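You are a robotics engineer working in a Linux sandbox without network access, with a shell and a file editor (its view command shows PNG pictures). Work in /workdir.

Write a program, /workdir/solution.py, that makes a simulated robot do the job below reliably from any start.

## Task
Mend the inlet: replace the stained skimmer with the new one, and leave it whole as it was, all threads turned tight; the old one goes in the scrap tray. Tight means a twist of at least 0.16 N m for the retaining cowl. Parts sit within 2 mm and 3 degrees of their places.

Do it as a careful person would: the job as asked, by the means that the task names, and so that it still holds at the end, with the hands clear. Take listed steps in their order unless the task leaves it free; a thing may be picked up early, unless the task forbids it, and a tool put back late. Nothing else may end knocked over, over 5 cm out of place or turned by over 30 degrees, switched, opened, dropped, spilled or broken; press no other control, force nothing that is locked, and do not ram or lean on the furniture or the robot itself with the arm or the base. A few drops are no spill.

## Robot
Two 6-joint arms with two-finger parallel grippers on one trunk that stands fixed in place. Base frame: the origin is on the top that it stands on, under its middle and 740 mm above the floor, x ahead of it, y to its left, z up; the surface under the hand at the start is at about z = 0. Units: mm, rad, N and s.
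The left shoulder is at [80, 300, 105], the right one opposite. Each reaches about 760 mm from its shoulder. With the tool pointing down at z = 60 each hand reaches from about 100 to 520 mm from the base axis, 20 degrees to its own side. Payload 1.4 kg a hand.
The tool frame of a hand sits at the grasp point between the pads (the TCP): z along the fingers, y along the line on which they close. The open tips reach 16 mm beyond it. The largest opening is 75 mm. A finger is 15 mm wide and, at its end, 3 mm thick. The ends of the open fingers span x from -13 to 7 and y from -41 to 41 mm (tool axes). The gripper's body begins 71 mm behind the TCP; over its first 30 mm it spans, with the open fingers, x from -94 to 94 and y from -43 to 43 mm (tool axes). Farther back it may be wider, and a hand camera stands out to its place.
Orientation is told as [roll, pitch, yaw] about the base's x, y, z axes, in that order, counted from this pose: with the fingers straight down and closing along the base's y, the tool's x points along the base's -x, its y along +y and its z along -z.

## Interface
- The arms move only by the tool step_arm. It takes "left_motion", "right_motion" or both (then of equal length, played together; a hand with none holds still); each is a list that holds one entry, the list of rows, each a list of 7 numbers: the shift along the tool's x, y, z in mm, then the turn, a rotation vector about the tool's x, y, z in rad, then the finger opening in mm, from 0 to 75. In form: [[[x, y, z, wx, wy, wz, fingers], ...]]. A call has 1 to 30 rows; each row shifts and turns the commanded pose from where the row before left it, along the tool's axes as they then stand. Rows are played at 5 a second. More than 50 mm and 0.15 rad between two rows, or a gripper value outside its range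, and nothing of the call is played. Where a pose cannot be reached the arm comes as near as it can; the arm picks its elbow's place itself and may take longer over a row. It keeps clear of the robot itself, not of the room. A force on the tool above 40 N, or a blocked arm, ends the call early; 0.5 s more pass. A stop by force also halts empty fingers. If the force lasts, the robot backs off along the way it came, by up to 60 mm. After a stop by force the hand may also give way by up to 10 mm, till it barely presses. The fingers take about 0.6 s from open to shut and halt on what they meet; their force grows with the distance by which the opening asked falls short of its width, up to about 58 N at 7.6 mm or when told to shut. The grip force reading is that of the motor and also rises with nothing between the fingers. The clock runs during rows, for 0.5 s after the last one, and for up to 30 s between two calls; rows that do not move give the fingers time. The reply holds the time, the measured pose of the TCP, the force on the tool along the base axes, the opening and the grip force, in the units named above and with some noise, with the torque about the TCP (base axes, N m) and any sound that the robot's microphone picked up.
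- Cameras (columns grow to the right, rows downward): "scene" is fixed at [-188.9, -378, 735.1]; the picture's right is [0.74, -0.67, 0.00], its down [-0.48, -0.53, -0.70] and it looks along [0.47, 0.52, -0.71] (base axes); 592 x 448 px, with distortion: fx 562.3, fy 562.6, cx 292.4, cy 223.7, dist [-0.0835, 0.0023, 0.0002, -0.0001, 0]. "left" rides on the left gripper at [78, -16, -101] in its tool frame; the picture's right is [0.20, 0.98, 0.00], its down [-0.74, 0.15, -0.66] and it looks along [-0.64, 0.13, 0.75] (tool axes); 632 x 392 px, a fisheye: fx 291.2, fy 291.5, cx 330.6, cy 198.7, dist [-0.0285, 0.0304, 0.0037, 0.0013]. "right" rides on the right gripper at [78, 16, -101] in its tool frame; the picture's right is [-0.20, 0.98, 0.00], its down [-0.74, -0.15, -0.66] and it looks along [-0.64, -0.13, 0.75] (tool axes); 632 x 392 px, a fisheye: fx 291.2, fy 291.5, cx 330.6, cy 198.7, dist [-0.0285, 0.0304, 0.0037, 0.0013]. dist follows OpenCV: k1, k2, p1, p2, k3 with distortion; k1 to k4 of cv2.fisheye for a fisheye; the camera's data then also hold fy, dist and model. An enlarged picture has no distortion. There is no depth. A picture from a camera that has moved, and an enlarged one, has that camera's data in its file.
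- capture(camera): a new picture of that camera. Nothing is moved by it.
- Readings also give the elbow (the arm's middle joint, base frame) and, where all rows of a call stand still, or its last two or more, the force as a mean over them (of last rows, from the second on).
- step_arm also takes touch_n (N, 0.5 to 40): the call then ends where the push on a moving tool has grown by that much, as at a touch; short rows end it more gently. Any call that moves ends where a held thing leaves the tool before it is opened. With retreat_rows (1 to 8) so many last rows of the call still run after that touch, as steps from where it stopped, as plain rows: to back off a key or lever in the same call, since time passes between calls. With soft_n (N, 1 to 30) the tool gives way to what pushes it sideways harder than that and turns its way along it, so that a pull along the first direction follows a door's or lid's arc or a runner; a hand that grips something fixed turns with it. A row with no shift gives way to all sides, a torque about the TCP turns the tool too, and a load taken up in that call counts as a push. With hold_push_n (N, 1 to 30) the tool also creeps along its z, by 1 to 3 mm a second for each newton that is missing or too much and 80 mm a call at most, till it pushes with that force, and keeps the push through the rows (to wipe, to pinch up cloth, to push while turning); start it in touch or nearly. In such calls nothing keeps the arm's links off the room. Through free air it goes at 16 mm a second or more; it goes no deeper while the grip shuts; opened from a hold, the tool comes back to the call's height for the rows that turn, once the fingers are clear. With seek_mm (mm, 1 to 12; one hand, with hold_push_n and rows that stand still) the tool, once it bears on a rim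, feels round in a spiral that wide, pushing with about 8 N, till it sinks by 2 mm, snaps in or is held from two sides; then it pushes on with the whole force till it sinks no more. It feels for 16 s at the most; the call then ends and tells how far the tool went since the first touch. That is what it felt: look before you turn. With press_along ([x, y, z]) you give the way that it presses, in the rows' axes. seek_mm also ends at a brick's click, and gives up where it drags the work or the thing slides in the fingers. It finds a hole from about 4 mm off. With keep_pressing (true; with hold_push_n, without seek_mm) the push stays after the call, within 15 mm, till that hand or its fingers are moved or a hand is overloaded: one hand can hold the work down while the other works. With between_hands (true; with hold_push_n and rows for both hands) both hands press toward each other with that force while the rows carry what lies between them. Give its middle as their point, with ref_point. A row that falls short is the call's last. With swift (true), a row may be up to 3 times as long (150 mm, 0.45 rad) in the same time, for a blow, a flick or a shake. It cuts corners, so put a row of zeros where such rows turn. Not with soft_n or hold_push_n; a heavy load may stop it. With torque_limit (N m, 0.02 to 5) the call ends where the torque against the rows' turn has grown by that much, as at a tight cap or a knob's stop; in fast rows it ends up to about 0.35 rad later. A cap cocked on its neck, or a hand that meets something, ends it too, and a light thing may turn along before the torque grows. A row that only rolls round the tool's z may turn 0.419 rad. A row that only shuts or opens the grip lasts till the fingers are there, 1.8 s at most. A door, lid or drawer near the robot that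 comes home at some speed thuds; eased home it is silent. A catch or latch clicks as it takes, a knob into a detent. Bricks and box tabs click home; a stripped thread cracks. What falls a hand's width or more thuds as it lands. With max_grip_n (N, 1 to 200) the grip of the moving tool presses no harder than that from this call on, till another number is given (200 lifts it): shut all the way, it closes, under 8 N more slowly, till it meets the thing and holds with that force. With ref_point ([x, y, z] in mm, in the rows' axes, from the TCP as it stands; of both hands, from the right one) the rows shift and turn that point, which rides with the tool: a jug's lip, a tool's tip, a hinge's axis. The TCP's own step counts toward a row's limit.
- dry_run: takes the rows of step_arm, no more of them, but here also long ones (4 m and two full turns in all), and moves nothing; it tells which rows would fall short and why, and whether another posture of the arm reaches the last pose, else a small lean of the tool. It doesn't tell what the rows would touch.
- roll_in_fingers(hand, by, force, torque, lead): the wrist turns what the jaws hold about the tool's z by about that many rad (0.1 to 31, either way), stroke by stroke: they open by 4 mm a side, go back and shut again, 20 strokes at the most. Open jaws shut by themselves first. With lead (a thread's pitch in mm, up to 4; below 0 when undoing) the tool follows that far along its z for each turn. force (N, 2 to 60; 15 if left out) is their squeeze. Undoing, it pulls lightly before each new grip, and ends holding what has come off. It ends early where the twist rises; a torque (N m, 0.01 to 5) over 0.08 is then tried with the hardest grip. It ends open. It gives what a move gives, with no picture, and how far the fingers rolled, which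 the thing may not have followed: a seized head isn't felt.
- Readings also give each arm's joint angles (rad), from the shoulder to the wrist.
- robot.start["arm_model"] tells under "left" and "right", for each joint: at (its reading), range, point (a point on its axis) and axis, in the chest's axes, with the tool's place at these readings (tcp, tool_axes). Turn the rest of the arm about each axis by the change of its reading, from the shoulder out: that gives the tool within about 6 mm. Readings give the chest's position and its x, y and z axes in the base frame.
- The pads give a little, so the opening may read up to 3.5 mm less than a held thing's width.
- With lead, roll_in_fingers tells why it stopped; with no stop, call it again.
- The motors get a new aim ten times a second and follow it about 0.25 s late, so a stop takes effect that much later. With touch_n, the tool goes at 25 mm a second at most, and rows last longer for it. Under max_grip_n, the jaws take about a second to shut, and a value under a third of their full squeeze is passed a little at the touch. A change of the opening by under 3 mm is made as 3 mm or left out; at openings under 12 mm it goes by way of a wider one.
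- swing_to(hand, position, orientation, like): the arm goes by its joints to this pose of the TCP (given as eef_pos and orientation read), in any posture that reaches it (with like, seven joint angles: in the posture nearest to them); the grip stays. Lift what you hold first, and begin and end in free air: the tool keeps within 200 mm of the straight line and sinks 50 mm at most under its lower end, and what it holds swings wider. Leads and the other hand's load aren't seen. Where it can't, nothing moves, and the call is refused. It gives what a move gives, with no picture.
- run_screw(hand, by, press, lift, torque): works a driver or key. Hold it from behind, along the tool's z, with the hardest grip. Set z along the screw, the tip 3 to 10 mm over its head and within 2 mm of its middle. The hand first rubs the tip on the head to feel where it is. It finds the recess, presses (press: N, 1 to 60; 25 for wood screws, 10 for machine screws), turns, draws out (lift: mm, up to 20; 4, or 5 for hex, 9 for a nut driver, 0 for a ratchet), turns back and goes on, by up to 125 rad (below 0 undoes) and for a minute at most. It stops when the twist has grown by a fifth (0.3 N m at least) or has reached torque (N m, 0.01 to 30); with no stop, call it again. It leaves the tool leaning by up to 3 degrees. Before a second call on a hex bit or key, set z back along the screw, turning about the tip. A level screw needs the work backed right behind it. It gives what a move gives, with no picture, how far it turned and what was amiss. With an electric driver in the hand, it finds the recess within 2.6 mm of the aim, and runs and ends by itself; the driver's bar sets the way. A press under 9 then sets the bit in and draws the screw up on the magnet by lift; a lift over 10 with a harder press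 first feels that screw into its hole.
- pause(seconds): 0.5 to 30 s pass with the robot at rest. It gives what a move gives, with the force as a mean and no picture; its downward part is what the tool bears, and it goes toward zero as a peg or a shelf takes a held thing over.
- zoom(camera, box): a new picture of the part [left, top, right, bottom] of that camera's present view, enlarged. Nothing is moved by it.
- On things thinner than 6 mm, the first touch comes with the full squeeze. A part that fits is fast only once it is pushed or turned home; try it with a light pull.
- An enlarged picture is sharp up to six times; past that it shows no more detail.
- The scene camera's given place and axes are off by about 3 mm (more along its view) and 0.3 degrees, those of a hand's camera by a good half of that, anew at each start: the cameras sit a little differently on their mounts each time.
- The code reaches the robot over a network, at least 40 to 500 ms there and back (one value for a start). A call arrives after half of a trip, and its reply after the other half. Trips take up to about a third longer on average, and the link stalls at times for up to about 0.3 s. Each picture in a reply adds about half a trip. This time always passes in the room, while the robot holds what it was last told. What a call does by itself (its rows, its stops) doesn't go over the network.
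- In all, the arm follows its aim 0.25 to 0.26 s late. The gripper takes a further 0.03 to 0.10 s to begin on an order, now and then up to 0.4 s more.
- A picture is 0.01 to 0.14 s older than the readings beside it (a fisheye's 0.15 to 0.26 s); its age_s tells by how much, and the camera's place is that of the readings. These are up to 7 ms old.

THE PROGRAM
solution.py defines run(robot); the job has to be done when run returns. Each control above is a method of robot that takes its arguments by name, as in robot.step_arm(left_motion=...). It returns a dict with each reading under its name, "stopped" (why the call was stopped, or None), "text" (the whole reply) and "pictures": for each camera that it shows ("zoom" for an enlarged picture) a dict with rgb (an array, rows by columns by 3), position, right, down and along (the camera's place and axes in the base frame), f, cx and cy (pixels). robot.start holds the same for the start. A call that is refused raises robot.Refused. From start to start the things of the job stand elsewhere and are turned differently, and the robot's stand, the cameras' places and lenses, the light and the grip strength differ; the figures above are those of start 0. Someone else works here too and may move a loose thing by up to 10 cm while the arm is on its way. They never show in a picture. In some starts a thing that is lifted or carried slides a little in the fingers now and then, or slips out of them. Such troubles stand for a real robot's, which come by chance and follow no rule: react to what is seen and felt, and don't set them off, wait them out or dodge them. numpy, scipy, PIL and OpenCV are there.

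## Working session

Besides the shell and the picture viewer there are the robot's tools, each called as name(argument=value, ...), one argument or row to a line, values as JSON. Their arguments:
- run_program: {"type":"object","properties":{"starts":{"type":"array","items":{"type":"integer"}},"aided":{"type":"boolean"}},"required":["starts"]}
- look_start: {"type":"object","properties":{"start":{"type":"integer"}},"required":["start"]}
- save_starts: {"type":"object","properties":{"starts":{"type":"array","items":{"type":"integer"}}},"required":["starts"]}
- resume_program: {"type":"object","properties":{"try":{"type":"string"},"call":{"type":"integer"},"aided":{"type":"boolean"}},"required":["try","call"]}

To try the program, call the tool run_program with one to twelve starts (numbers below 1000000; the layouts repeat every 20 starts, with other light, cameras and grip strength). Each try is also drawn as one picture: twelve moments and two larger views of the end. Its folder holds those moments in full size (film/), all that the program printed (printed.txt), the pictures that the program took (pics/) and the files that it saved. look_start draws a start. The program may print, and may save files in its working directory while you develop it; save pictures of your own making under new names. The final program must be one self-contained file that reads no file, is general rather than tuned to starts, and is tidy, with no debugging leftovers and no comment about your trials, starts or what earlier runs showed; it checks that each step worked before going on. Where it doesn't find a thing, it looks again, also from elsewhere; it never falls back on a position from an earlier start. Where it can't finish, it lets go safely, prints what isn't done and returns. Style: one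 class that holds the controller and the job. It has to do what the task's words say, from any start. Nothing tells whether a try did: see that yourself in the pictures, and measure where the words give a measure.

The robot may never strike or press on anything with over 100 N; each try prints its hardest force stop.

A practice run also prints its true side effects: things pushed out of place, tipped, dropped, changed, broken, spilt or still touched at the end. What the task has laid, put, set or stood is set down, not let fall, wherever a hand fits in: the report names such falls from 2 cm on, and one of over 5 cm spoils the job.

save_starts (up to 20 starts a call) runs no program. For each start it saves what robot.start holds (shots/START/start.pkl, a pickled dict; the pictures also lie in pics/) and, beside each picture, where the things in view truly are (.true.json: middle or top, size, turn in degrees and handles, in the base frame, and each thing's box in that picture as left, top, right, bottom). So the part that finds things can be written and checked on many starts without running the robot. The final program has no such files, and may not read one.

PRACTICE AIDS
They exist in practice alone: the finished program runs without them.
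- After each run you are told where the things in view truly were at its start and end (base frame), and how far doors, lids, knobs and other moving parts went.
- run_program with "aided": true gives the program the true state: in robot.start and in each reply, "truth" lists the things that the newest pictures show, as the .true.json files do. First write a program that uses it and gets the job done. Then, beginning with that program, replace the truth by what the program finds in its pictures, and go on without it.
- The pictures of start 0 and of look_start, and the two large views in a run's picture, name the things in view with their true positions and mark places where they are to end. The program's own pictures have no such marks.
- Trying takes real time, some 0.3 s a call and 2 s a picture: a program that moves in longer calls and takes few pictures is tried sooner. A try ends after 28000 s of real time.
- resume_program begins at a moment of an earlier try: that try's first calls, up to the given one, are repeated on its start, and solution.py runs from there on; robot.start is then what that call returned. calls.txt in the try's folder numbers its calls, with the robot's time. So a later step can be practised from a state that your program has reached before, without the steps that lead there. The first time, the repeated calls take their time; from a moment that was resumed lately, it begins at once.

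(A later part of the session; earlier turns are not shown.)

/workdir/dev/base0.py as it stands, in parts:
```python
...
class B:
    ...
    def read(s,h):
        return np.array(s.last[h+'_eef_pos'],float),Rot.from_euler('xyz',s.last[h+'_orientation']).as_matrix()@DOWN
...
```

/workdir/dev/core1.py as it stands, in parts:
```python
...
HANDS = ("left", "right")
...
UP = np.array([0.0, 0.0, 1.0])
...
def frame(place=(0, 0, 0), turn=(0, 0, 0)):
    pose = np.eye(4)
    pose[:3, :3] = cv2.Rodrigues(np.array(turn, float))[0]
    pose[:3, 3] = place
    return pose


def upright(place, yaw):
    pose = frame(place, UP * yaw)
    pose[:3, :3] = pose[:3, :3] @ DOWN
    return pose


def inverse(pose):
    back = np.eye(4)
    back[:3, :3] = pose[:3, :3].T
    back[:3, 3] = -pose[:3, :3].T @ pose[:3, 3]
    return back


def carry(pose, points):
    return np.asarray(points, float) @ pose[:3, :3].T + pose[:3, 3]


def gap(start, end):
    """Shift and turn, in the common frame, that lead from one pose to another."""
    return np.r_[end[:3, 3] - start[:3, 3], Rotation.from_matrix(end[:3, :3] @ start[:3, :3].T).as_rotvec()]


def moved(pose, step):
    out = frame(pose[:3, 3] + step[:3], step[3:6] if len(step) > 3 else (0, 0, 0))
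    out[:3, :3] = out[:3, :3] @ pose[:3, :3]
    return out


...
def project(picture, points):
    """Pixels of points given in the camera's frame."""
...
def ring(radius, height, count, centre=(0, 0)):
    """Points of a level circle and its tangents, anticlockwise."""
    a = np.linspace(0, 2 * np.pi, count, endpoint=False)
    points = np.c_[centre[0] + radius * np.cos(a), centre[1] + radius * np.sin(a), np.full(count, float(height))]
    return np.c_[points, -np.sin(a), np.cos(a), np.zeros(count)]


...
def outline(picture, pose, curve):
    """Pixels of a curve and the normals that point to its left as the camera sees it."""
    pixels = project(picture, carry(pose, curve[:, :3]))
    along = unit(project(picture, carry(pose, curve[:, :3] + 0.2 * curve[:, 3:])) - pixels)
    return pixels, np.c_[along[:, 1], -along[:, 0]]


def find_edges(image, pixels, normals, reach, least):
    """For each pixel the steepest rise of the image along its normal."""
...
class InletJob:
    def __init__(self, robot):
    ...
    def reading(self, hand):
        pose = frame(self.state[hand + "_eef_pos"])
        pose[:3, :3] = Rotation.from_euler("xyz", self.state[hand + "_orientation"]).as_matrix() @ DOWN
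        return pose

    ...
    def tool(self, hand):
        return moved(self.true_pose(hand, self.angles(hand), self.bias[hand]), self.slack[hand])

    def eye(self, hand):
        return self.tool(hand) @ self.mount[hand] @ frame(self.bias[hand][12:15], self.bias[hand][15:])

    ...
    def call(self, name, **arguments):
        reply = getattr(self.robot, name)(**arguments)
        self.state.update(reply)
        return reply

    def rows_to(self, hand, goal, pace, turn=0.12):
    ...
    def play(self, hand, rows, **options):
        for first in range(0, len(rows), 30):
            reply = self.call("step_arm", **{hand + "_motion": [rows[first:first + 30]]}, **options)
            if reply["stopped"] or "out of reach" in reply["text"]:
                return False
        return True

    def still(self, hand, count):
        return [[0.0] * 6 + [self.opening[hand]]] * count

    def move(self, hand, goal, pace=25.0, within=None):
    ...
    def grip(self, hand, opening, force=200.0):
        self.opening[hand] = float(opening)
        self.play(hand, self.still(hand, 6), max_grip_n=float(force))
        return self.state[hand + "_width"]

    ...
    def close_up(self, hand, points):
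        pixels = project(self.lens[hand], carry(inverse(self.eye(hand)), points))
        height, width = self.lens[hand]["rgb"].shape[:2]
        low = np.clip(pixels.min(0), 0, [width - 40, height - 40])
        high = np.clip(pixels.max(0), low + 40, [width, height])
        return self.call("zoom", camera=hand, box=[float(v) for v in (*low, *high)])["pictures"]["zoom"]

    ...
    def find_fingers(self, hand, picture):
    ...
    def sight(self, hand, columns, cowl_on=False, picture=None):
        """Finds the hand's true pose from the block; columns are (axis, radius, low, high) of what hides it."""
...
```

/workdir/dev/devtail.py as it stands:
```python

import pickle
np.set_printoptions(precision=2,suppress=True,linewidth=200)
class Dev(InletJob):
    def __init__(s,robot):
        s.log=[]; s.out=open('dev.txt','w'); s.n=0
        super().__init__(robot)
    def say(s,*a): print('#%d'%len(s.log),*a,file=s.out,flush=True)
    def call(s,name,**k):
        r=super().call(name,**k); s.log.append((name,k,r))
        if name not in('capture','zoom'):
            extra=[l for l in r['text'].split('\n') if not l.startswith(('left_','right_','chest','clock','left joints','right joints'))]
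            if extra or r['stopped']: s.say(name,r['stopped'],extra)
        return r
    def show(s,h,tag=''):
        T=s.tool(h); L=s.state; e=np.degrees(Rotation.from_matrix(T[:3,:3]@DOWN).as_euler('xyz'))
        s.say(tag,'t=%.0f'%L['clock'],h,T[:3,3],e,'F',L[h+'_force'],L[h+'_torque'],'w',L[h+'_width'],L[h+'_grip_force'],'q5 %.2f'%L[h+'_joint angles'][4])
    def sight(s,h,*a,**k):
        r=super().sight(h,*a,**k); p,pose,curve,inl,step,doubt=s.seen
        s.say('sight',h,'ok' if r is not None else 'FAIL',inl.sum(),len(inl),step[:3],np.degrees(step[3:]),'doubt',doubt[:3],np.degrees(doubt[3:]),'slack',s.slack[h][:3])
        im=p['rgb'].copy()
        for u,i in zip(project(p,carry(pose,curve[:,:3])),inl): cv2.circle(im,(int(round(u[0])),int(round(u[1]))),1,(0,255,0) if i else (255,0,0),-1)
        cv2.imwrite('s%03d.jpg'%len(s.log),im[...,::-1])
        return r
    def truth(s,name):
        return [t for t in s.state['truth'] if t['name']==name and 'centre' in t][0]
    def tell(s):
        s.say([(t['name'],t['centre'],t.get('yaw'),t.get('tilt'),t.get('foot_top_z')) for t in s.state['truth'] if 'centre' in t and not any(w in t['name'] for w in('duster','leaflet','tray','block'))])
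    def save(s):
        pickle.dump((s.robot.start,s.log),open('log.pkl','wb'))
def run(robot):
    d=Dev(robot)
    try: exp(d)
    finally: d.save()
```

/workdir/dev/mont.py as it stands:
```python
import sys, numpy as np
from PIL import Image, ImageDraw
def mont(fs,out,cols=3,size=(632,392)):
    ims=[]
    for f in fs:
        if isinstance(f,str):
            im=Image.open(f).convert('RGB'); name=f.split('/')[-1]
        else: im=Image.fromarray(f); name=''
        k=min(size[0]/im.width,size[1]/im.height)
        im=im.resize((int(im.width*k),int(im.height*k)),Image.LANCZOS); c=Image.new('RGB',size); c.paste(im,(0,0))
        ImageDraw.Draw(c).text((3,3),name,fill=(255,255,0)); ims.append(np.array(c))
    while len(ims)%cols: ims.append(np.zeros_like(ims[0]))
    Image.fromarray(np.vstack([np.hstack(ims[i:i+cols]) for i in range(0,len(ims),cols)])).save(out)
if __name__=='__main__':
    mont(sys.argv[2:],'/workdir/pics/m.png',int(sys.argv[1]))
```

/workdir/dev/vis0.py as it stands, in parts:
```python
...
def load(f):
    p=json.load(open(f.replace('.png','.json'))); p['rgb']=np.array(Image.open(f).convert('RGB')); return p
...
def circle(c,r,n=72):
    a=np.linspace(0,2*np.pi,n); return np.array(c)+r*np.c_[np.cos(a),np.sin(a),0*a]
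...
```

View /workdir/pics/m.png

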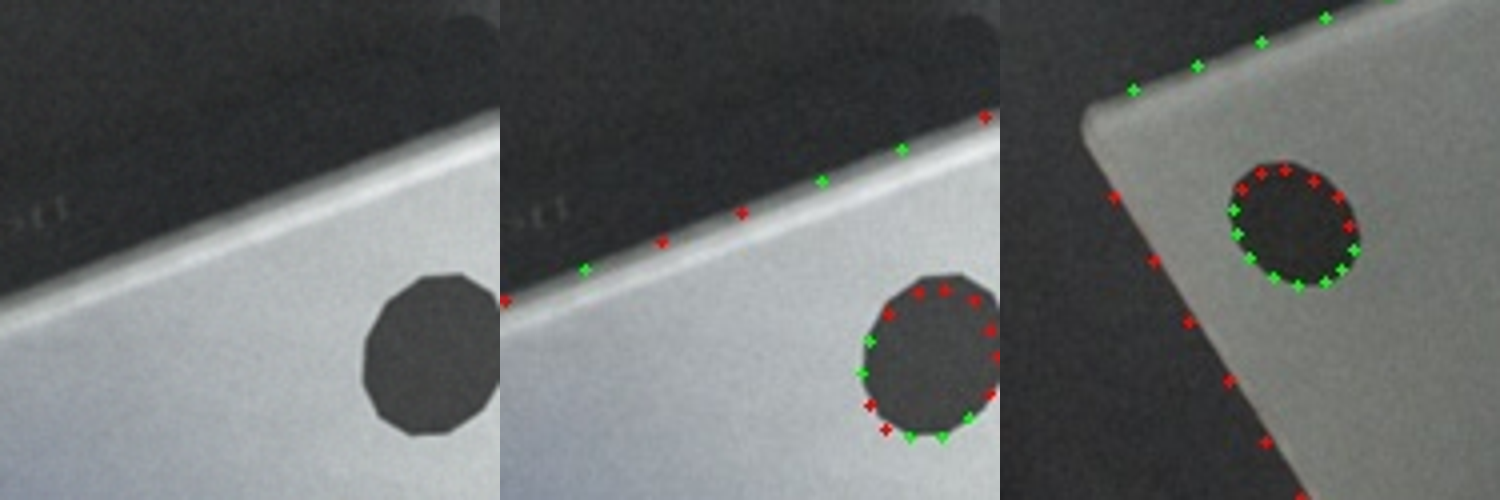

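```bash
cd /workdir/dev; python3 - <<'E'
s=open('devtail.py').read()
s=s.replace('''        super().__init__(robot)
''','''        s.snaps={}
        if 'SNAP' in globals():
            import base64,zlib
            s.__dict__.update(pickle.loads(zlib.decompress(base64.b64decode(SNAP)))); s.robot=robot
            for p in s.lens.values(): p['rgb']=np.zeros(p['rgb'],np.uint8)
            s.base=s.__dict__.get('total',0)
        else:
            s.base=0
            super().__init__(robot)
    def snap(s):
        d={k:v for k,v in s.__dict__.items() if k not in('robot','log','out','snaps','seen','base')}
        d['state']={k:v for k,v in s.state.items() if k!='pictures'}
        d['lens']={c:{**p,'rgb':p['rgb'].shape} for c,p in s.lens.items()}
        d['total']=s.base+len(s.log)
        s.snaps[d['total']]=pickle.dumps(d)
''')
s=s.replace("        r=super().call(name,**k); s.log","        s.snap(); r=super().call(name,**k); s.log")
s=s.replace("print('#%d'%len(s.log)","print('#%d'%(s.base+len(s.log))").replace("'s%03d.jpg'%len(s.log)","'s%03d.jpg'%(s.base+len(s.log))")
s=s.replace("        pickle.dump((s.robot.start,s.log),open('log.pkl','wb'))","        s.snap(); pickle.dump((s.robot.start,s.log),open('log.pkl','wb')); pickle.dump(s.snaps,open('snaps.pkl','wb')); s.say('real',time.time()-T0)")
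s=s.replace("import pickle","import pickle,time\nT0=time.time()")
open('devtail.py','w').write(s)
E
cat > build.py <<'E'
import sys,pickle,zlib,base64
# build.py core exp [run call]
s=open(sys.argv[1]).read().split('\n\ndef run(')[0]+open('devtail.py').read()+open(sys.argv[2]).read()
if len(sys.argv)>3:
    sn=pickle.load(open(f'../runs/{sys.argv[3]}/snaps.pkl','rb'))[int(sys.argv[4])]
    s+='\nSNAP=%r\n'%base64.b64encode(zlib.compress(sn))
open('../solution.py','w').write(s)
E
cat > e1.py <<'E'
def exp(d):
    h='left'; B=np.array([*d.truth('inlet block')['centre'][:2],0.]); d.block=frame(B); D=np.radians
    for k in HANDS: d.say(d.find_fingers(k,d.lens[k]))
    col=[(B,30,32,110)]
    d.move(h,upright([280,290,135],0))
    d.move(h,upright([250,100,140],D(30)))
    d.move(h,upright(B+[-20,-10,135],D(40))); d.sight(h,col,True)
    d.move(h,upright(B+[0,0,130],D(30))); d.sight(h,col,True)
    d.move(h,upright(B+[0,0,110],D(-50))); d.sight(h,col,True)
    d.move(h,upright(B+[0,0,64],D(-100)),10,0.5); d.sight(h,col,True); d.show(h)
    z=64; span=D(150); y0=D(-100)
    for i in range(14):
        d.opening[h]=66.
        d.move(h,upright(B+[0,0,z],y0),10,0.7)
        d.grip(h,0,30); d.show(h,'grip')
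        z+=1.5*span/2/np.pi
        d.move(h,upright(B+[0,0,z],y0+span)); d.show(h,'turned')
        if i>=5:
            z0=d.tool(h)[2,3]
            d.play(h,[[0,0,-0.5,0,0,0,0.]]*10+d.still(h,2)); d.show(h,'pull')
            d.sight(h,col); d.tell()
            if d.state[h+'_force'][2]>-3: break
            d.play(h,[[0,0,1,0,0,0,0.]]*5)
        d.grip(h,66)
    d.call('capture',camera='scene')
E
python3 build.py core1.py e1.py; cat > last.sh <<'E'
cd /workdir; R=$(ls -d runs/* | tail -1); echo $R; grep -v "${1:-@@@}" $R/dev.txt | cut -c1-${2:-260}
E
chmod +x last.sh
```

```text
(no output)
```

run_program(
  starts=[0],
  aided=true,
)

```text
start 0: the program ran to its end; ended at 163 s after 66 calls; force stops 0; side effects: wi cowl is still touched; picture: runs/008_start0/film.png
truly, at the start (base frame, mm): new skimmer middle [265.0, 184.0, 15.0], turned -12.0 degrees; gas cone middle [290.0, -10.0, 95.0], turned -90.0 degrees; retaining cowl middle [290.0, -10.0, 64.0], turned -90.0 degrees; scrap tray top [274.0, -166.0, 4.0], turned -98.0 degrees; yellow duster middle [408.0, 396.0, 17.0], its own corners [[301.0, 466.0, 1.0], [304.0, 364.0, 1.0], [497.0, 387.0, 1.0], [448.0, 505.0, 1.0]], 33% lying open; scrap tray middle [274.0, -166.0, 8.0], turned -98.0 degrees; spares tray middle [260.0, 166.0, 8.0], turned -81.0 degrees; ion inlet leaflet middle [533.0, -14.0, 133.0], turned -107.0 degrees; inlet block middle [290.0, -10.0, 24.0], turned -90.0 degrees
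truly, at the end (base frame, mm): new skimmer middle [265.0, 184.0, 15.0], turned -12.0 degrees; gas cone middle [290.0, -10.0, 95.0], turned -90.0 degrees; retaining cowl middle [290.0, -9.0, 73.0], turned 28.0 degrees; scrap tray top [274.0, -166.0, 4.0], turned -98.0 degrees; inlet block middle [290.0, -10.0, 24.0], turned -90.0 degrees; scrap tray middle [274.0, -166.0, 8.0], turned -98.0 degrees; spares tray middle [260.0, 166.0, 8.0], turned -81.0 degrees; ion inlet leaflet middle [533.0, -14.0, 133.0], turned -107.0 degrees; yellow duster middle [408.0, 396.0, 17.0], its own corners [[301.0, 466.0, 1.0], [304.0, 364.0, 1.0], [497.0, 387.0, 1.0], [448.0, 505.0, 1.0]], 33% lying open
```

```bash
/workdir/dev/last.sh sight
```

```text
runs/008_start0
#0 (np.float64(1.0), array([-1.51, -1.08, -1.09]))
#0 (np.float64(1.0), array([-1.05, -0.54,  1.45]))
#11  t=16 left [289.61  -9.2   61.33] [  -0.13    0.18 -100.07] F [0.2, -0.1, -0.9] [-0.02, -0.04, -0.03] w 75.0 0.1 q5 1.23
#13 grip t=21 left [289.91  -9.82  64.9 ] [ -0.13   0.01 -99.95] F [-1.9, 2.5, 0.7] [-0.12, -0.38, -0.04] w 52.7 28.9 q5 1.24
#14 turned t=26 left [290.56  -9.52  64.3 ] [-0.34 -0.31 49.84] F [2.5, -1.1, 2.4] [0.4, 0.35, -0.07] w 52.8 29.6 q5 1.15
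#18 grip t=37 left [289.81 -10.11  65.09] [  -0.14   -0.1  -100.  ] F [2.1, -1.8, 0.7] [0.04, 0.2, -0.03] w 53.4 28.9 q5 1.24
#19 turned t=42 left [291.24  -8.82  64.71] [-0.17 -0.37 49.84] F [1.8, -1.5, 2.1] [0.28, 0.2, -0.03] w 53.4 29.4 q5 1.15
#24 grip t=54 left [289.52  -9.72  65.41] [  -0.14    0.01 -100.06] F [-1.7, 2.2, -0.1] [-0.17, -0.3, 0.05] w 53.4 28.9 q5 1.24
#25 turned t=60 left [289.86 -10.12  65.11] [-0.1  -0.31 49.32] F [0.9, -0.3, 0.1] [-0.03, -0.05, -0.03] w 53.4 28.5 q5 1.16
#32 grip t=74 left [289.81  -9.91  65.09] [   0.03   -0.11 -100.06] F [-0.4, -0.2, 0.0] [-0.01, -0.06, -0.02] w 52.9 28.2 q5 1.23
#33 turned t=79 left [290.56  -9.62  65.42] [ 0.12 -0.43 49.54] F [-0.2, 0.6, -0.4] [-0.18, -0.32, -0.04] w 52.7 27.3 q5 1.16
#39 grip t=92 left [289.61 -10.42  66.97] [   0.03   -0.22 -100.06] F [0.3, 0.3, 0.0] [0.0, -0.02, 0.01] w 53.4 28.4 q5 1.24
#40 turned t=97 left [290.84  -9.13  66.63] [ 0.26 -0.42 49.02] F [0.4, 0.0, 1.6] [-0.21, -0.3, -0.04] w 53.4 27.9 q5 1.17
#45 grip t=109 left [289.82  -9.93  66.51] [  -0.08    0.12 -100.18] F [-0.9, 1.1, -0.9] [-0.04, -0.01, -0.01] w 53.2 28.9 q5 1.24
#46 turned t=115 left [290.75  -9.03  66.92] [ 0.13 -0.32 49.54] F [0.6, -0.5, 0.0] [-0.19, -0.2, -0.02] w 53.1 27.5 q5 1.17
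#47 pull t=118 left [290.86  -8.62  67.75] [ 0.46 -0.5  49.82] F [-2.1, 0.4, -12.5] [-0.1, -0.04, 0.0] w 53.1 27.3 q5 1.18
#48 [('new skimmer', [265.0, 184.0, 15.0], -12.0, 0, [4.0, 26.0]), ('gas cone', [290.0, -10.0, 95.0], -90.0, 0, [80.0, 109.0]), ('retaining cowl', [290.0, -10.0, 68.0], 87.0, 0, [39.0, 96.0])]
#54 grip t=132 left [289.16 -10.17  68.54] [  -0.23    0.06 -100.12] F [0.3, 0.3, 0.8] [0.0, -0.02, -0.03] w 53.2 28.2 q5 1.25
#55 turned t=137 left [289.96 -11.    68.  ] [-0.23  0.29 49.91] F [1.3, -2.7, 1.1] [0.18, 0.24, -0.07] w 53.0 27.8 q5 1.16
#56 pull t=140 left [290.28 -10.89  69.14] [-0.01 -0.12 49.78] F [-2.0, -0.9, -11.6] [-0.03, 0.1, -0.04] w 53.0 27.1 q5 1.17
#57 [('new skimmer', [265.0, 184.0, 15.0], -12.0, 0, [4.0, 26.0]), ('gas cone', [290.0, -10.0, 95.0], -90.0, 0, [80.0, 109.0]), ('retaining cowl', [290.0, -10.0, 68.0], -122.0, 0, [40.0, 97.0])]
#62 grip t=154 left [289.32 -10.1   68.71] [ -0.21  -0.01 -99.89] F [1.3, 0.2, 0.8] [0.05, 0.2, -0.03] w 53.5 28.5 q5 1.25
#63 turned t=159 left [290.16 -10.72  68.32] [-0.17 -0.06 49.33] F [1.0, -2.1, 0.2] [-0.01, 0.04, -0.01] w 53.5 29.0 q5 1.16
#64 pull t=162 left [289.67  -9.92  72.22] [-0.12 -0.06 49.33] F [0.6, 0.3, -1.8] [-0.03, 0.01, -0.03] w 53.5 28.5 q5 1.18
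#65 [('new skimmer', [265.0, 184.0, 15.0], -12.0, 0, [4.0, 26.0]), ('gas cone', [290.0, -10.0, 95.0], -90.0, 0, [80.0, 109.0]), ('retaining cowl', [290.0, -9.0, 73.0], 28.0, 0, [44.0, 101.0])]
#66 real 214.8561351299286
```

```bash
cd /workdir/dev; cat > e2.py <<'E'
def exp(d):
    h='left'; B=d.block[:3,3]; D=np.radians
    d.move(h,upright(B+[0,0,72],D(50)),5,0.5)
    d.move(h,upright(B+[0,0,142],D(50)),8); d.show(h,'up')
    d.close_up(h,ring(50,130,8,B)[:,:3]); d.tell()
    P=B+[-120,50,0]
    d.move(h,upright(P+[0,0,142],D(50)),15)
    d.move(h,upright(P+[0,0,35],D(0)),15,1.0); d.show(h,'over')
    d.play(h,[[0,0,0.8,0,0,0,0.]]*20,touch_n=4.); d.show(h,'down')
    d.close_up(h,ring(50,30,8,P)[:,:3]); d.tell()
    d.grip(h,75); d.show(h)
    d.move(h,upright(P+[0,0,135],D(0)),20); d.call('capture',camera=h); d.tell()
    col=[(B,24,32,50),(B,21,32,110)]
    d.move(h,upright(B+[0,0,135],D(10)),20); d.sight(h,col); d.tell()
    d.move(h,upright(B+[0,0,100],D(0)),20); d.sight(h,col)
    d.opening[h]=55.
    d.move(h,upright(B+[0,0,71],D(0)),10,0.5); d.sight(h,col)
    d.move(h,upright(B+[0,0,71],D(0)),10,0.5); d.sight(h,col); d.show(h)
    d.grip(h,0,30); d.show(h,'grip'); d.close_up(h,ring(35,75,8,B)[:,:3])
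    d.move(h,upright(B+[0,0,76],D(0)),1); d.show(h,'lift'); d.close_up(h,ring(35,75,8,B)[:,:3]); d.tell()
    d.move(h,upright(B+[0,0,95],D(0)),3); d.show(h,'lift'); d.sight(h,col); d.tell()
E
python3 build.py core1.py e2.py 008_start0 66
```

```text
(no output)
```

resume_program(
  try="008_start0",
  call=66,
  aided=true,
)

```text
start 0: the program ran to its end; ended at 208 s after 35 calls; force stops 0; side effects: wi spacer is still touched; wi sampling is still touched; wi insulator is still touched; picture: runs/009_start0/film.png
truly, at the start (base frame, mm): new skimmer middle [265.0, 184.0, 15.0], turned -12.0 degrees; gas cone middle [290.0, -10.0, 95.0], turned -90.0 degrees; retaining cowl middle [290.0, -10.0, 64.0], turned -90.0 degrees; scrap tray top [274.0, -166.0, 4.0], turned -98.0 degrees; yellow duster middle [408.0, 396.0, 17.0], its own corners [[301.0, 466.0, 1.0], [304.0, 364.0, 1.0], [497.0, 387.0, 1.0], [448.0, 505.0, 1.0]], 33% lying open; scrap tray middle [274.0, -166.0, 8.0], turned -98.0 degrees; spares tray middle [260.0, 166.0, 8.0], turned -81.0 degrees; ion inlet leaflet middle [533.0, -14.0, 133.0], turned -107.0 degrees; inlet block middle [290.0, -10.0, 24.0], turned -90.0 degrees
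truly, at the end (base frame, mm): new skimmer middle [265.0, 184.0, 15.0], turned -12.0 degrees; white spacer ring middle [292.0, -10.0, 83.0], turned -90.0 degrees; sampling cone middle [292.0, -10.0, 96.0], turned -90.0 degrees; beige insulator ring middle [292.0, -10.0, 101.0], turned -90.0 degrees; gas cone middle [292.0, -11.0, 118.0], turned -90.0 degrees; retaining cowl middle [169.0, 40.0, 29.0], turned -12.0 degrees; stained skimmer middle [290.0, -10.0, 55.0], turned -90.0 degrees; scrap tray top [274.0, -166.0, 4.0], turned -98.0 degrees; inlet block middle [290.0, -10.0, 24.0], turned -90.0 degrees; scrap tray middle [274.0, -166.0, 8.0], turned -98.0 degrees; spares tray middle [260.0, 166.0, 8.0], turned -81.0 degrees; ion inlet leaflet middle [533.0, -14.0, 133.0], turned -107.0 degrees; yellow duster middle [408.0, 396.0, 17.0], its own corners [[301.0, 466.0, 1.0], [304.0, 364.0, 1.0], [497.0, 387.0, 1.0], [448.0, 505.0, 1.0]], 33% lying open
```

```bash
/workdir/dev/last.sh @@@ 420; cd /workdir; R=$(ls -d runs/* | tail -1); python3 - <<E
import sys,glob; sys.path.insert(0,'dev')
from mont import mont
fs=sorted(glob.glob('$R/pics/*zoom.png'))[-9:]
mont(fs,'pics/m.png',3,(480,480))
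E
```

```text
runs/009_start0
#70 up t=169 left [289.95  -9.55 142.29] [ 0.05 -0.26 49.86] F [-0.2, 0.8, -1.4] [-0.03, 0.03, 0.0] w 53.5 28.6 q5 1.46
#71 [('new skimmer', [265.0, 184.0, 15.0], -12.0, 0, [4.0, 26.0]), ('white spacer ring', [290.0, -10.0, 60.0], -90.0, 0, [53.0, 66.0]), ('sampling cone', [290.0, -10.0, 73.0], -90.0, 0, [62.0, 84.0]), ('beige insulator ring', [290.0, -10.0, 78.0], -90.0, 0, [71.0, 84.0]), ('gas cone', [290.0, -10.0, 95.0], -90.0, 0, [80.0, 109.0]), ('retaining cowl', [291.0, -9.0, 142.0], 28.0, 1, [113.0, 171.0]), ('stained skimmer',
#74 over t=175 left [170.01  40.    34.44] [-0.03  0.04 -0.04] F [-0.9, 0.0, -2.0] [-0.02, 0.03, 0.01] w 52.6 29.3 q5 0.95
#75 step_arm stopped in row 7 (left hand): the force on the tool changed by as much as was asked; the commanded pose now lies on the row's line, as far along as the tool got ["stopped in row 7 (left hand): the force on the tool changed by as much as was asked; the commanded pose now lies on the row's line, as far along as the tool got"]
#75 down t=177 left [170.21  38.9   30.85] [-0.15 -0.01 -0.04] F [0.1, 0.7, 1.9] [-0.03, -0.09, 0.03] w 52.6 29.4 q5 0.93
#76 [('new skimmer', [265.0, 184.0, 15.0], -12.0, 0, [4.0, 26.0]), ('gas cone', [290.0, -10.0, 95.0], -90.0, 0, [80.0, 109.0]), ('retaining cowl', [169.0, 40.0, 29.0], -12.0, 1, [0.0, 58.0])]
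#77  t=180 left [169.72  38.5   30.85] [-0.15 -0.02 -0.1 ] F [0.4, 0.6, 0.2] [-0.01, -0.03, 0.02] w 74.6 0.1 q5 0.93
#79 [('new skimmer', [265.0, 184.0, 15.0], -12.0, 0, [4.0, 26.0]), ('white spacer ring', [290.0, -10.0, 60.0], -90.0, 0, [53.0, 66.0]), ('sampling cone', [290.0, -10.0, 73.0], -90.0, 0, [62.0, 84.0]), ('beige insulator ring', [290.0, -10.0, 78.0], -90.0, 0, [71.0, 84.0]), ('gas cone', [290.0, -10.0, 95.0], -90.0, 0, [80.0, 109.0]), ('retaining cowl', [169.0, 40.0, 29.0], -12.0, 0, [0.0, 57.0]), ('stained skimmer', [2
#81 sight left ok 83 109 [-0.63  0.17 -0.58] [0.36 1.08 0.14] doubt [0.03 0.04 0.1 ] [0.21 0.15 0.03] slack [-0.2  -0.45  0.86]
#81 [('new skimmer', [265.0, 184.0, 15.0], -12.0, 0, [4.0, 26.0]), ('white spacer ring', [290.0, -10.0, 60.0], -90.0, 0, [53.0, 66.0]), ('sampling cone', [290.0, -10.0, 73.0], -90.0, 0, [62.0, 84.0]), ('beige insulator ring', [290.0, -10.0, 78.0], -90.0, 0, [71.0, 84.0]), ('gas cone', [290.0, -10.0, 95.0], -90.0, 0, [80.0, 109.0]), ('retaining cowl', [169.0, 40.0, 29.0], -12.0, 0, [0.0, 57.0]), ('stained skimmer', [2
#83 sight left ok 74 101 [-1.24 -1.25  0.36] [ 0.33  0.72 -0.13] doubt [0.03 0.06 0.08] [0.23 0.15 0.05] slack [0.87 0.67 0.42]
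#90 sight left ok 55 78 [ 0.24 -0.02  0.17] [ 0.68  0.54 -0.05] doubt [0.05 0.11 0.15] [0.42 0.25 0.07] slack [0.55 0.56 0.19]
#95 sight left ok 55 79 [1.25 0.99 0.17] [0.63 0.76 0.11] doubt [0.05 0.09 0.14] [0.33 0.25 0.07] slack [-0.62 -0.39 -0.01]
#95  t=199 left [288.99 -10.55  71.01] [-0.32  0.13  0.04] F [0.6, -0.7, 0.3] [0.05, 0.0, -0.01] w 54.6 0.0 q5 1.25
#96 grip t=203 left [288.8  -10.65  71.31] [-0.32  0.07 -0.02] F [0.3, 0.2, 0.2] [0.01, -0.03, 0.01] w 37.5 29.2 q5 1.25
#98 lift t=205 left [290.71 -10.66  74.74] [-0.04 -0.33 -0.08] F [-0.9, 1.2, -1.8] [0.01, -0.03, -0.01] w 37.5 29.5 q5 1.26
#99 [('new skimmer', [265.0, 184.0, 15.0], -12.0, 0, [4.0, 26.0]), ('white spacer ring', [292.0, -10.0, 63.0], -90.0, 0, [56.0, 70.0]), ('sampling cone', [292.0, -11.0, 76.0], -90.0, 0, [65.0, 87.0]), ('beige insulator ring', [292.0, -11.0, 81.0], -90.0, 0, [74.0, 88.0]), ('gas cone', [292.0, -11.0, 98.0], -90.0, 0, [83.0, 113.0]), ('retaining cowl', [169.0, 40.0, 29.0], -12.0, 0, [0.0, 57.0]), ('stained skimmer', [2
#100 lift t=208 left [290.77  -9.95  94.74] [ 0.03  0.07 -0.02] F [0.1, 0.7, -1.8] [0.0, 0.0, 0.03] w 37.5 29.7 q5 1.35
#101 sight left ok 66 88 [-0.46  0.42  0.  ] [0.45 0.62 0.17] doubt [0.04 0.13 0.15] [0.51 0.21 0.05] slack [-0.16 -0.72 -0.03]
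#101 [('new skimmer', [265.0, 184.0, 15.0], -12.0, 0, [4.0, 26.0]), ('white spacer ring', [292.0, -10.0, 83.0], -90.0, 0, [76.0, 89.0]), ('sampling cone', [292.0, -10.0, 96.0], -90.0, 0, [85.0, 107.0]), ('beige insulator ring', [292.0, -10.0, 101.0], -90.0, 0, [94.0, 107.0]), ('gas cone', [292.0, -11.0, 118.0], -90.0, 0, [103.0, 132.0]), ('retaining cowl', [169.0, 40.0, 29.0], -12.0, 0, [0.0, 57.0]), ('stained skimme
#101 real 253.7287483215332
```

View /workdir/pics/m.png

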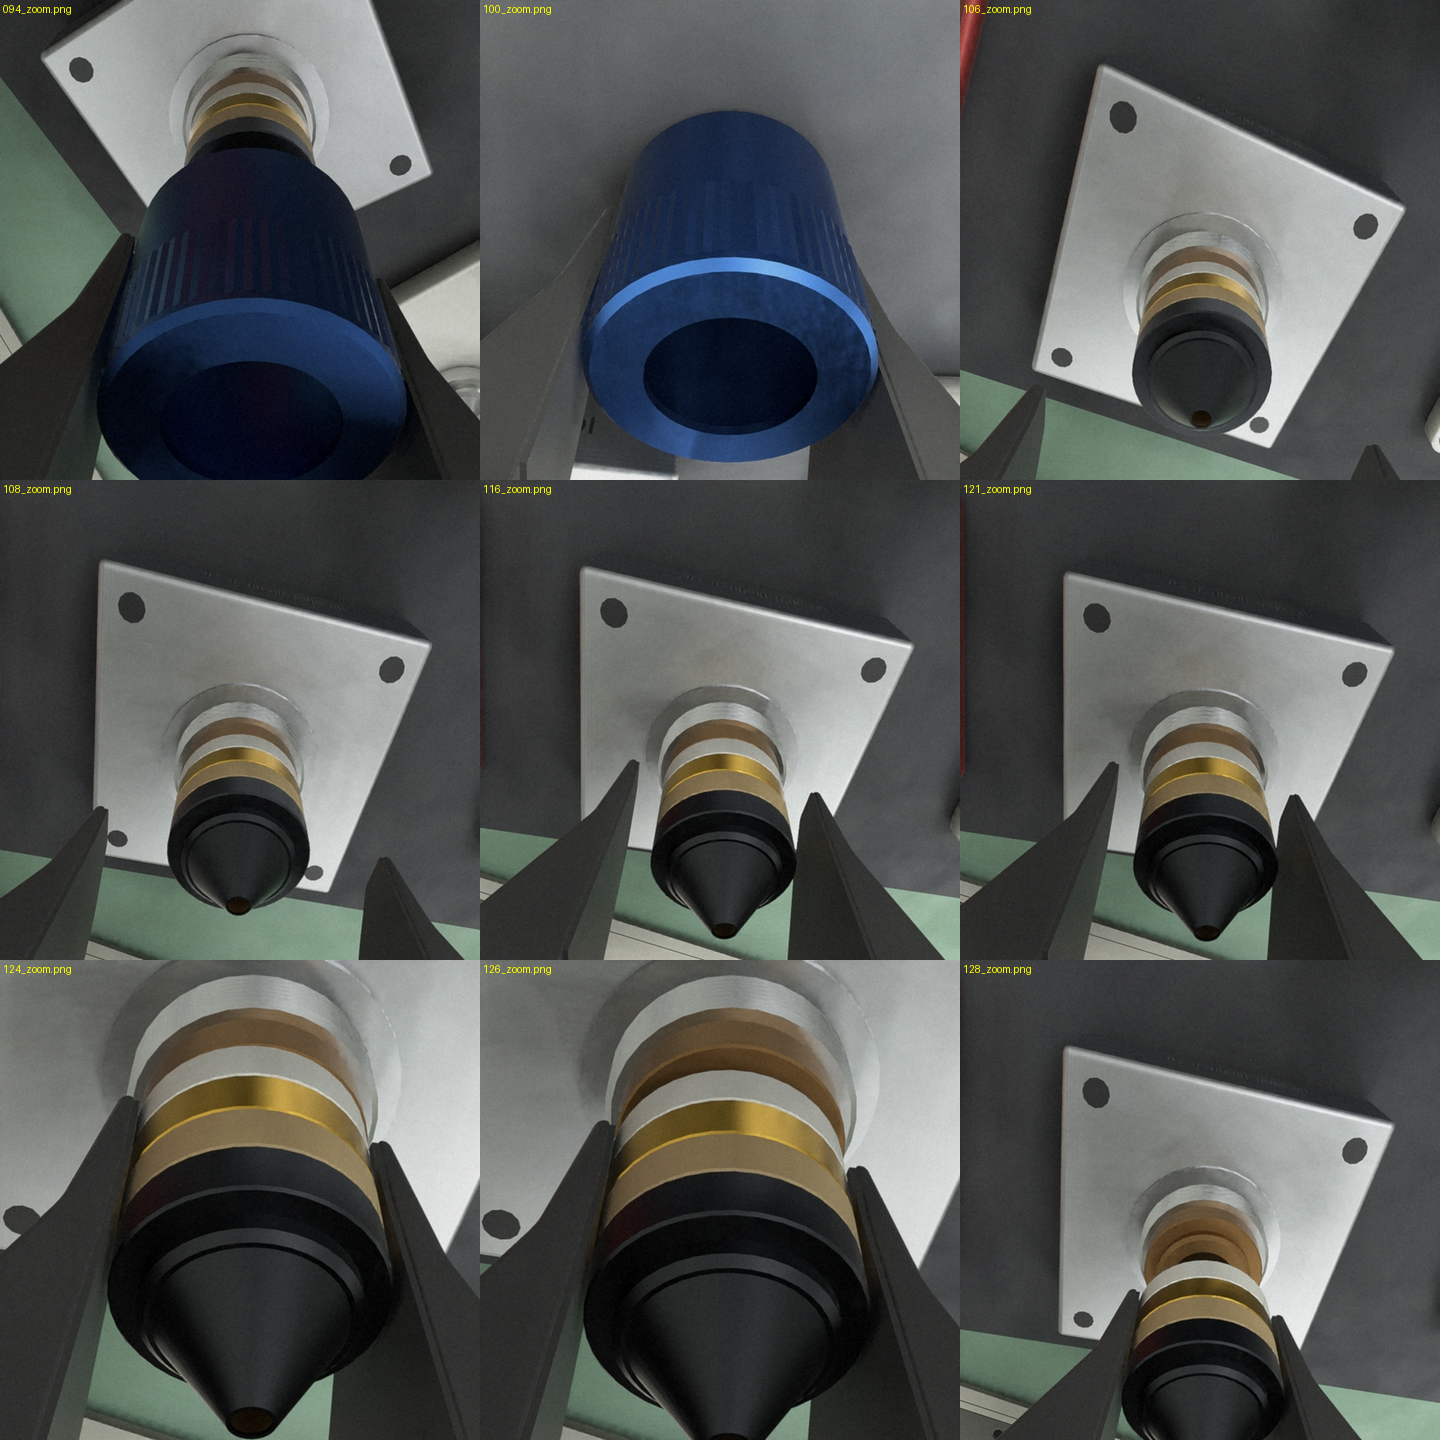

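```bash
cd /workdir/dev; cat > off.py <<'E'
import pickle,sys,numpy as np,cv2,importlib
np.set_printoptions(precision=2,suppress=True,linewidth=200)
def restore(mod,run,n,snaps=None):
    snaps=snaps or pickle.load(open(f'/workdir/runs/{run}/snaps.pkl','rb'))
    j=mod.InletJob.__new__(mod.InletJob); j.__dict__.update(pickle.loads(snaps[n]))
    for p in j.lens.values(): p['rgb']=np.zeros(p['rgb'],np.uint8)
    return j
def pictures(mod,run):
    st,log=pickle.load(open(f'/workdir/runs/{run}/log.pkl','rb')); snaps=pickle.load(open(f'/workdir/runs/{run}/snaps.pkl','rb')); base=min(snaps)
    for i,(name,k,r) in enumerate(log):
        if name in('zoom','capture'):
            yield base+i+1,name,k['camera'],list(r['pictures'].values())[0],restore(mod,run,base+i,snaps)
def dots(mod,p,pose,curve,inl=None,im=None):
    im=p['rgb'].copy() if im is None else im
    inl=np.ones(len(curve),bool) if inl is None else inl
    for u,i in zip(mod.project(p,mod.carry(pose,curve[:,:3])),inl):
        if np.abs(u).max()<5000: cv2.circle(im,(int(round(u[0]*8)),int(round(u[1]*8))),8,(0,255,0) if i else (255,0,0),-1,cv2.LINE_AA,3)
    return im
E
cat > geo1.py <<'E'
from off import *
import core1 as C
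from core1 import *
D=[]
for run in('008_start0','009_start0'):
    for n,name,h,p,j in pictures(C,run):
        if name!='zoom' or n in(71,76,97,99): continue
        B=j.block[:3,3]; col=[(B,30,32,110)] if n<70 else [(B,24,32,50),(B,21,32,135)]
        j.sight(h,col,n<12,p); _,pose,curve,inl,_,_=j.seen
        image=gaussian_filter(p['rgb'][...,2].astype(float),0.8)
        px,nm=outline(p,pose,curve); e,ok=find_edges(image,px,nm,7,4)
        kind=np.where(curve[:,2]>90,2,np.where(curve[:,2]>31.9,0,1))
        D.append((n,p,pose,curve[ok],kind[ok],e[ok],nm[ok],j))
def geom(G,pose,curve,kind):
    X=curve[:,:3].copy(); out=np.cross(curve[:,3:],UP); eye=inverse(pose)[:3,3]
    X[kind==0]-=out[kind==0]*G[0]
    s=kind==1; v=eye-X[s]; eps=np.arctan2(v[:,2],(v*out[s]).sum(1)); a=eps/2+G[3]
    X[s]+=out[s]*(-G[1]+G[1]*np.cos(a)+G[4])[:,None]; X[s,2]=32-G[1]+G[1]*np.sin(a)+G[2]
    X[kind==2]-=out[kind==2]*G[5]; X[kind==2,2]+=G[6]
    return X
def res(x,split=False):
    G=x[:7]; r=[]
    for i,(n,p,pose,curve,kind,e,nm,j) in enumerate(D):
        P=pose@frame(x[7+6*i:10+6*i],x[10+6*i:13+6*i]/100)
        r.append(((project(p,carry(P,geom(G,pose,curve,kind)))-e)*nm).sum(1)*np.where(kind==1,0.4,1))
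    return r if split else np.r_[np.concatenate(r),(G-[0,2,0,0,0,0,0])*[0,.1,1,1,1,0,1]]
x=np.zeros(7+6*len(D)); x[1]=2
s=least_squares(res,x,loss='soft_l1',f_scale=0.3,max_nfev=40); print(s.x[:7])
for i,(r,d) in enumerate(zip(res(s.x,True),D)):
    j=d[7]; P=d[2]@frame(s.x[7+6*i:10+6*i],s.x[10+6*i:13+6*i]/100); eye=j.block@inverse(P)
    tool=eye@inverse(j.mount['left']); g=gap(j.reading('left'),tool)
    print(d[0],(d[4]==0).sum(),[round(float(np.sqrt(np.mean(r[d[4]==k]**2))),2) for k in(0,1,2) if (d[4]==k).any()],g[:3],np.degrees(g[3:]),np.degrees(j.state['left_orientation'][2]))
E
python3 geo1.py
```

```text
[ 0.22  0.83  0.43 -1.99 -0.08  0.09 -0.15]
4 42 [0.15, 0.79, 0.33] [ 3.11  4.28 -2.69] [ 1.81 -0.54  0.98] 40.27893299769687
6 42 [0.24, 0.52, 0.09] [ 1.1   2.87 -2.74] [ 1.91 -0.41  0.78] 29.10625599264582
8 42 [0.21, 0.25, 0.32] [ 1.98  4.49 -1.9 ] [ 1.73 -0.61  1.11] -50.99324376664327
11 28 [0.19, 0.46, 1.01] [ 2.09  5.96 -2.2 ] [ 1.79 -0.52  0.96] -101.18434662010338
48 42 [0.28, 0.64] [ 1.96  3.41 -4.15] [ 1.87 -0.3   0.77] 48.70141258611997
57 42 [0.28, 0.67] [ 1.45  3.42 -3.97] [ 1.84 -0.23  0.72] 48.70141258611997
65 42 [0.28, 0.66] [ 1.36  3.39 -3.32] [ 1.87 -0.13  0.77] 48.300342129528396
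81 41 [0.28, 0.49] [ 0.31  1.78 -2.63] [ 2.29 -0.93  0.91] 8.88084582452776
83 38 [0.24, 0.38] [ 2.15  3.87 -2.42] [ 2.21 -0.74  1.21] -0.6875493541569879
90 27 [0.29, 0.36] [ 2.5   3.77 -3.01] [ 2.88 -0.36  1.31] -0.9740282517223996
95 27 [0.24, 0.35] [ 1.1   2.83 -3.21] [ 2.8  -0.5   1.13] -0.9167324722093172
101 27 [0.27, 0.33] [ 1.44  1.96 -3.3 ] [ 2.7  -0.56  1.02] -0.9740282517223996
```

```bash
cd /workdir/dev; cat > e3.py <<'E'
def exp(d):
    h='left'; B=d.block[:3,3]; D=np.radians
    for off in ([0,0],[1,0],[2,0],[3,0],[-1,0],[-2,0],[0,1.5],[0,3]):
        P=B+[-1+off[0],off[1],0]
        d.move(h,upright(P+[0,0,78],0),5,0.4); d.show(h,'above %s'%off)
        rows=d.rows_to(h,upright(P+[0,0,66],0),0.8)
        d.play(h,rows,touch_n=4.); d.show(h,'  touch')
        d.play(h,d.still(h,8),hold_push_n=8.); d.show(h,'  push')
        if d.tool(h)[2,3]>73:
            d.play(h,d.still(h,8),hold_push_n=8.,seek_mm=4.); d.show(h,'  seek')
        d.close_up(h,ring(35,75,8,B)[:,:3])
        d.say([(t['centre'],t['tilt']) for t in d.state['truth'] if t['name'] in('white spacer ring','gas cone','stained skimmer')])
        T=d.tool(h); d.move(h,moved(T,UP*9),3)
E
python3 build.py core1.py e3.py 009_start0 101
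```

```text
(no output)
```

resume_program(
  try="009_start0",
  call=101,
  aided=true,
)

```text
start 0: the program ran to its end; ended at 330 s after 81 calls; force stops 0; side effects: wi spacer is still touched; wi sampling is still touched; picture: runs/010_start0/film.png
truly, at the start (base frame, mm): new skimmer middle [265.0, 184.0, 15.0], turned -12.0 degrees; gas cone middle [290.0, -10.0, 95.0], turned -90.0 degrees; retaining cowl middle [290.0, -10.0, 64.0], turned -90.0 degrees; scrap tray top [274.0, -166.0, 4.0], turned -98.0 degrees; yellow duster middle [408.0, 396.0, 17.0], its own corners [[301.0, 466.0, 1.0], [304.0, 364.0, 1.0], [497.0, 387.0, 1.0], [448.0, 505.0, 1.0]], 33% lying open; scrap tray middle [274.0, -166.0, 8.0], turned -98.0 degrees; spares tray middle [260.0, 166.0, 8.0], turned -81.0 degrees; ion inlet leaflet middle [533.0, -14.0, 133.0], turned -107.0 degrees; inlet block middle [290.0, -10.0, 24.0], turned -90.0 degrees
truly, at the end (base frame, mm): new skimmer middle [265.0, 184.0, 15.0], turned -12.0 degrees; white spacer ring middle [292.0, -13.0, 65.0], turned -90.0 degrees; sampling cone middle [292.0, -13.0, 78.0], turned -90.0 degrees; beige insulator ring middle [292.0, -13.0, 83.0], turned -90.0 degrees; gas cone middle [292.0, -13.0, 100.0], turned -90.0 degrees; retaining cowl middle [171.0, 40.0, 29.0], turned -18.0 degrees; stained skimmer middle [290.0, -10.0, 55.0], turned -90.0 degrees; scrap tray top [274.0, -166.0, 4.0], turned -98.0 degrees; inlet block middle [290.0, -10.0, 24.0], turned -90.0 degrees; scrap tray middle [274.0, -166.0, 8.0], turned -98.0 degrees; spares tray middle [260.0, 166.0, 8.0], turned -81.0 degrees; ion inlet leaflet middle [533.0, -14.0, 133.0], turned -107.0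 degrees; yellow duster middle [408.0, 396.0, 17.0], its own corners [[301.0, 466.0, 1.0], [304.0, 364.0, 1.0], [497.0, 387.0, 1.0], [448.0, 505.0, 1.0]], 33% lying open
```

```bash
/workdir/dev/last.sh 'changed by as much' 230 | sed 's/ w 37.*//'
```

```text
runs/010_start0
#107 above [0, 0] t=215 left [288.42  -8.83  77.11] [0.16 0.19 0.24] F [0.5, -1.7, -1.5] [0.0, -0.03, -0.01]
#108   touch t=218 left [288.6  -10.81  71.01] [-0.13  0.03 -0.27] F [0.1, 0.9, 0.0] [-0.06, -0.03, -0.04]
#109   push t=220 left [288.19 -11.1   70.18] [-0.36 -0.08 -0.27] F [1.6, 0.6, 6.5] [0.09, 0.0, 0.01]
#110 [([290.0, -9.0, 60.0], 0), ([290.0, -9.0, 95.0], 0), ([290.0, -10.0, 55.0], 0)]
#117 above [1, 0] t=228 left [290.31  -9.94  77.9 ] [-0.13 -0.08  0.01] F [0.9, -2.3, -1.4] [0.0, -0.01, -0.03]
#118   touch t=232 left [290.08 -10.12  71.01] [-0.13  0.04 -0.1 ] F [0.9, 0.0, 0.8] [-0.05, 0.0, 0.03]
#119   push t=234 left [288.99 -10.71  70.39] [-0.3   0.04 -0.1 ] F [1.0, -1.1, 5.2] [0.1, -0.03, -0.03]
#120 [([290.0, -9.0, 60.0], 0), ([290.0, -9.0, 95.0], 0), ([290.0, -10.0, 55.0], 0)]
#127 above [2, 0] t=242 left [291.41 -10.36  78.33] [ 0.04 -0.08 -0.05] F [-0.2, 0.3, -2.4] [0.03, -0.02, 0.04]
#128   touch t=245 left [289.99 -10.63  71.12] [-0.12  0.21 -0.04] F [-0.5, 0.7, -0.8] [0.0, -0.01, -0.04]
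#129   push t=247 left [289.77 -10.43  70.11] [-0.23  0.5   0.02] F [0.4, -0.3, 5.7] [-0.07, -0.07, 0.0]
#130 [([291.0, -10.0, 60.0], 0), ([291.0, -10.0, 95.0], 0), ([290.0, -10.0, 55.0], 0)]
#137 above [3, 0] t=255 left [292.3  -10.76  78.72] [-0.13 -0.08  0.07] F [0.8, -0.4, -1.9] [0.01, 0.01, 0.01]
#138   touch t=258 left [290.38 -10.22  70.8 ] [-0.24  0.09  0.13] F [-1.3, 0.5, -1.9] [0.01, 0.02, -0.01]
#139   push t=260 left [290.36 -10.12  69.87] [-0.58  0.1   0.14] F [-0.8, -0.4, 5.0] [0.09, 0.0, -0.02]
#140 [([291.0, -10.0, 60.0], 0), ([291.0, -10.0, 95.0], 0), ([290.0, -10.0, 55.0], 0)]
#147 above [-1, 0] t=268 left [287.75  -9.21  76.64] [ 0.55 -0.33 -0.29] F [0.6, -0.4, -1.3] [0.01, 0.0, 0.0]
#148   touch t=271 left [288.21 -10.39  71.18] [-0.14 -0.6   0.01] F [2.2, -1.4, 0.8] [-0.05, 0.03, -0.02]
#149   push t=273 left [287.79 -10.49  70.34] [-0.65 -0.25  0.13] F [0.0, -1.1, 5.0] [0.04, 0.03, 0.01]
#150 [([290.0, -9.0, 60.0], 0), ([290.0, -9.0, 95.0], 0), ([290.0, -10.0, 55.0], 0)]
#157 above [-2, 0] t=281 left [287.53 -10.02  77.79] [-0.02  0.02  0.13] F [-0.1, -0.3, -1.4] [-0.03, -0.02, 0.02]
#158   touch t=284 left [287.91 -10.5   71.68] [-0.14 -0.32  0.24] F [-1.8, 1.2, -2.4] [0.0, -0.03, 0.01]
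#159   push t=286 left [287.3  -11.08  69.94] [-0.54 -0.48  0.13] F [1.4, -0.9, 6.0] [0.11, 0.0, 0.01]
#160 [([289.0, -10.0, 60.0], 0), ([289.0, -10.0, 95.0], 0), ([290.0, -10.0, 55.0], 0)]
#167 above [0, 1.5] t=294 left [289.31  -8.73  78.5 ] [-0.01  0.03  0.01] F [-0.7, 1.0, -1.5] [-0.01, -0.03, 0.03]
#168   touch t=297 left [289.98  -9.51  70.88] [-0.36 -0.08  0.13] F [1.5, -1.8, 1.9] [-0.01, -0.05, 0.01]
#169   push t=299 left [289.47  -9.3   70.15] [-0.65 -0.24  0.13] F [1.7, -2.5, 5.8] [0.15, -0.04, -0.01]
#170 [([290.0, -9.0, 60.0], 0), ([290.0, -9.0, 95.0], 0), ([290.0, -10.0, 55.0], 0)]
#177 above [0, 3] t=307 left [289.2   -6.32  78.09] [0.05 0.04 0.01] F [-0.9, 0.3, -2.0] [0.0, 0.0, 0.02]
#178   touch t=309 left [288.89  -7.31  74.68] [-0.07 -0.19 -0.05] F [0.9, -0.9, 0.8] [-0.03, 0.0, -0.05]
#179   push t=312 left [288.67  -7.1   73.74] [-0.53 -0.06 -0.04] F [-0.8, 0.7, 4.7] [-0.09, -0.07, 0.01]
#180 step_arm None ['the left tool went since the first touch: [0.1, -4.7, -4.6]']
#180   seek t=328 left [289.41 -11.74  69.59] [ 0.57  0.76 -0.16] F [1.5, -1.8, 5.5] [0.16, -0.03, 0.01]
#181 [([290.0, -10.0, 60.0], 2), ([290.0, -10.0, 95.0], 2), ([290.0, -10.0, 55.0], 0)]
#182 real 320.22791719436646
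```

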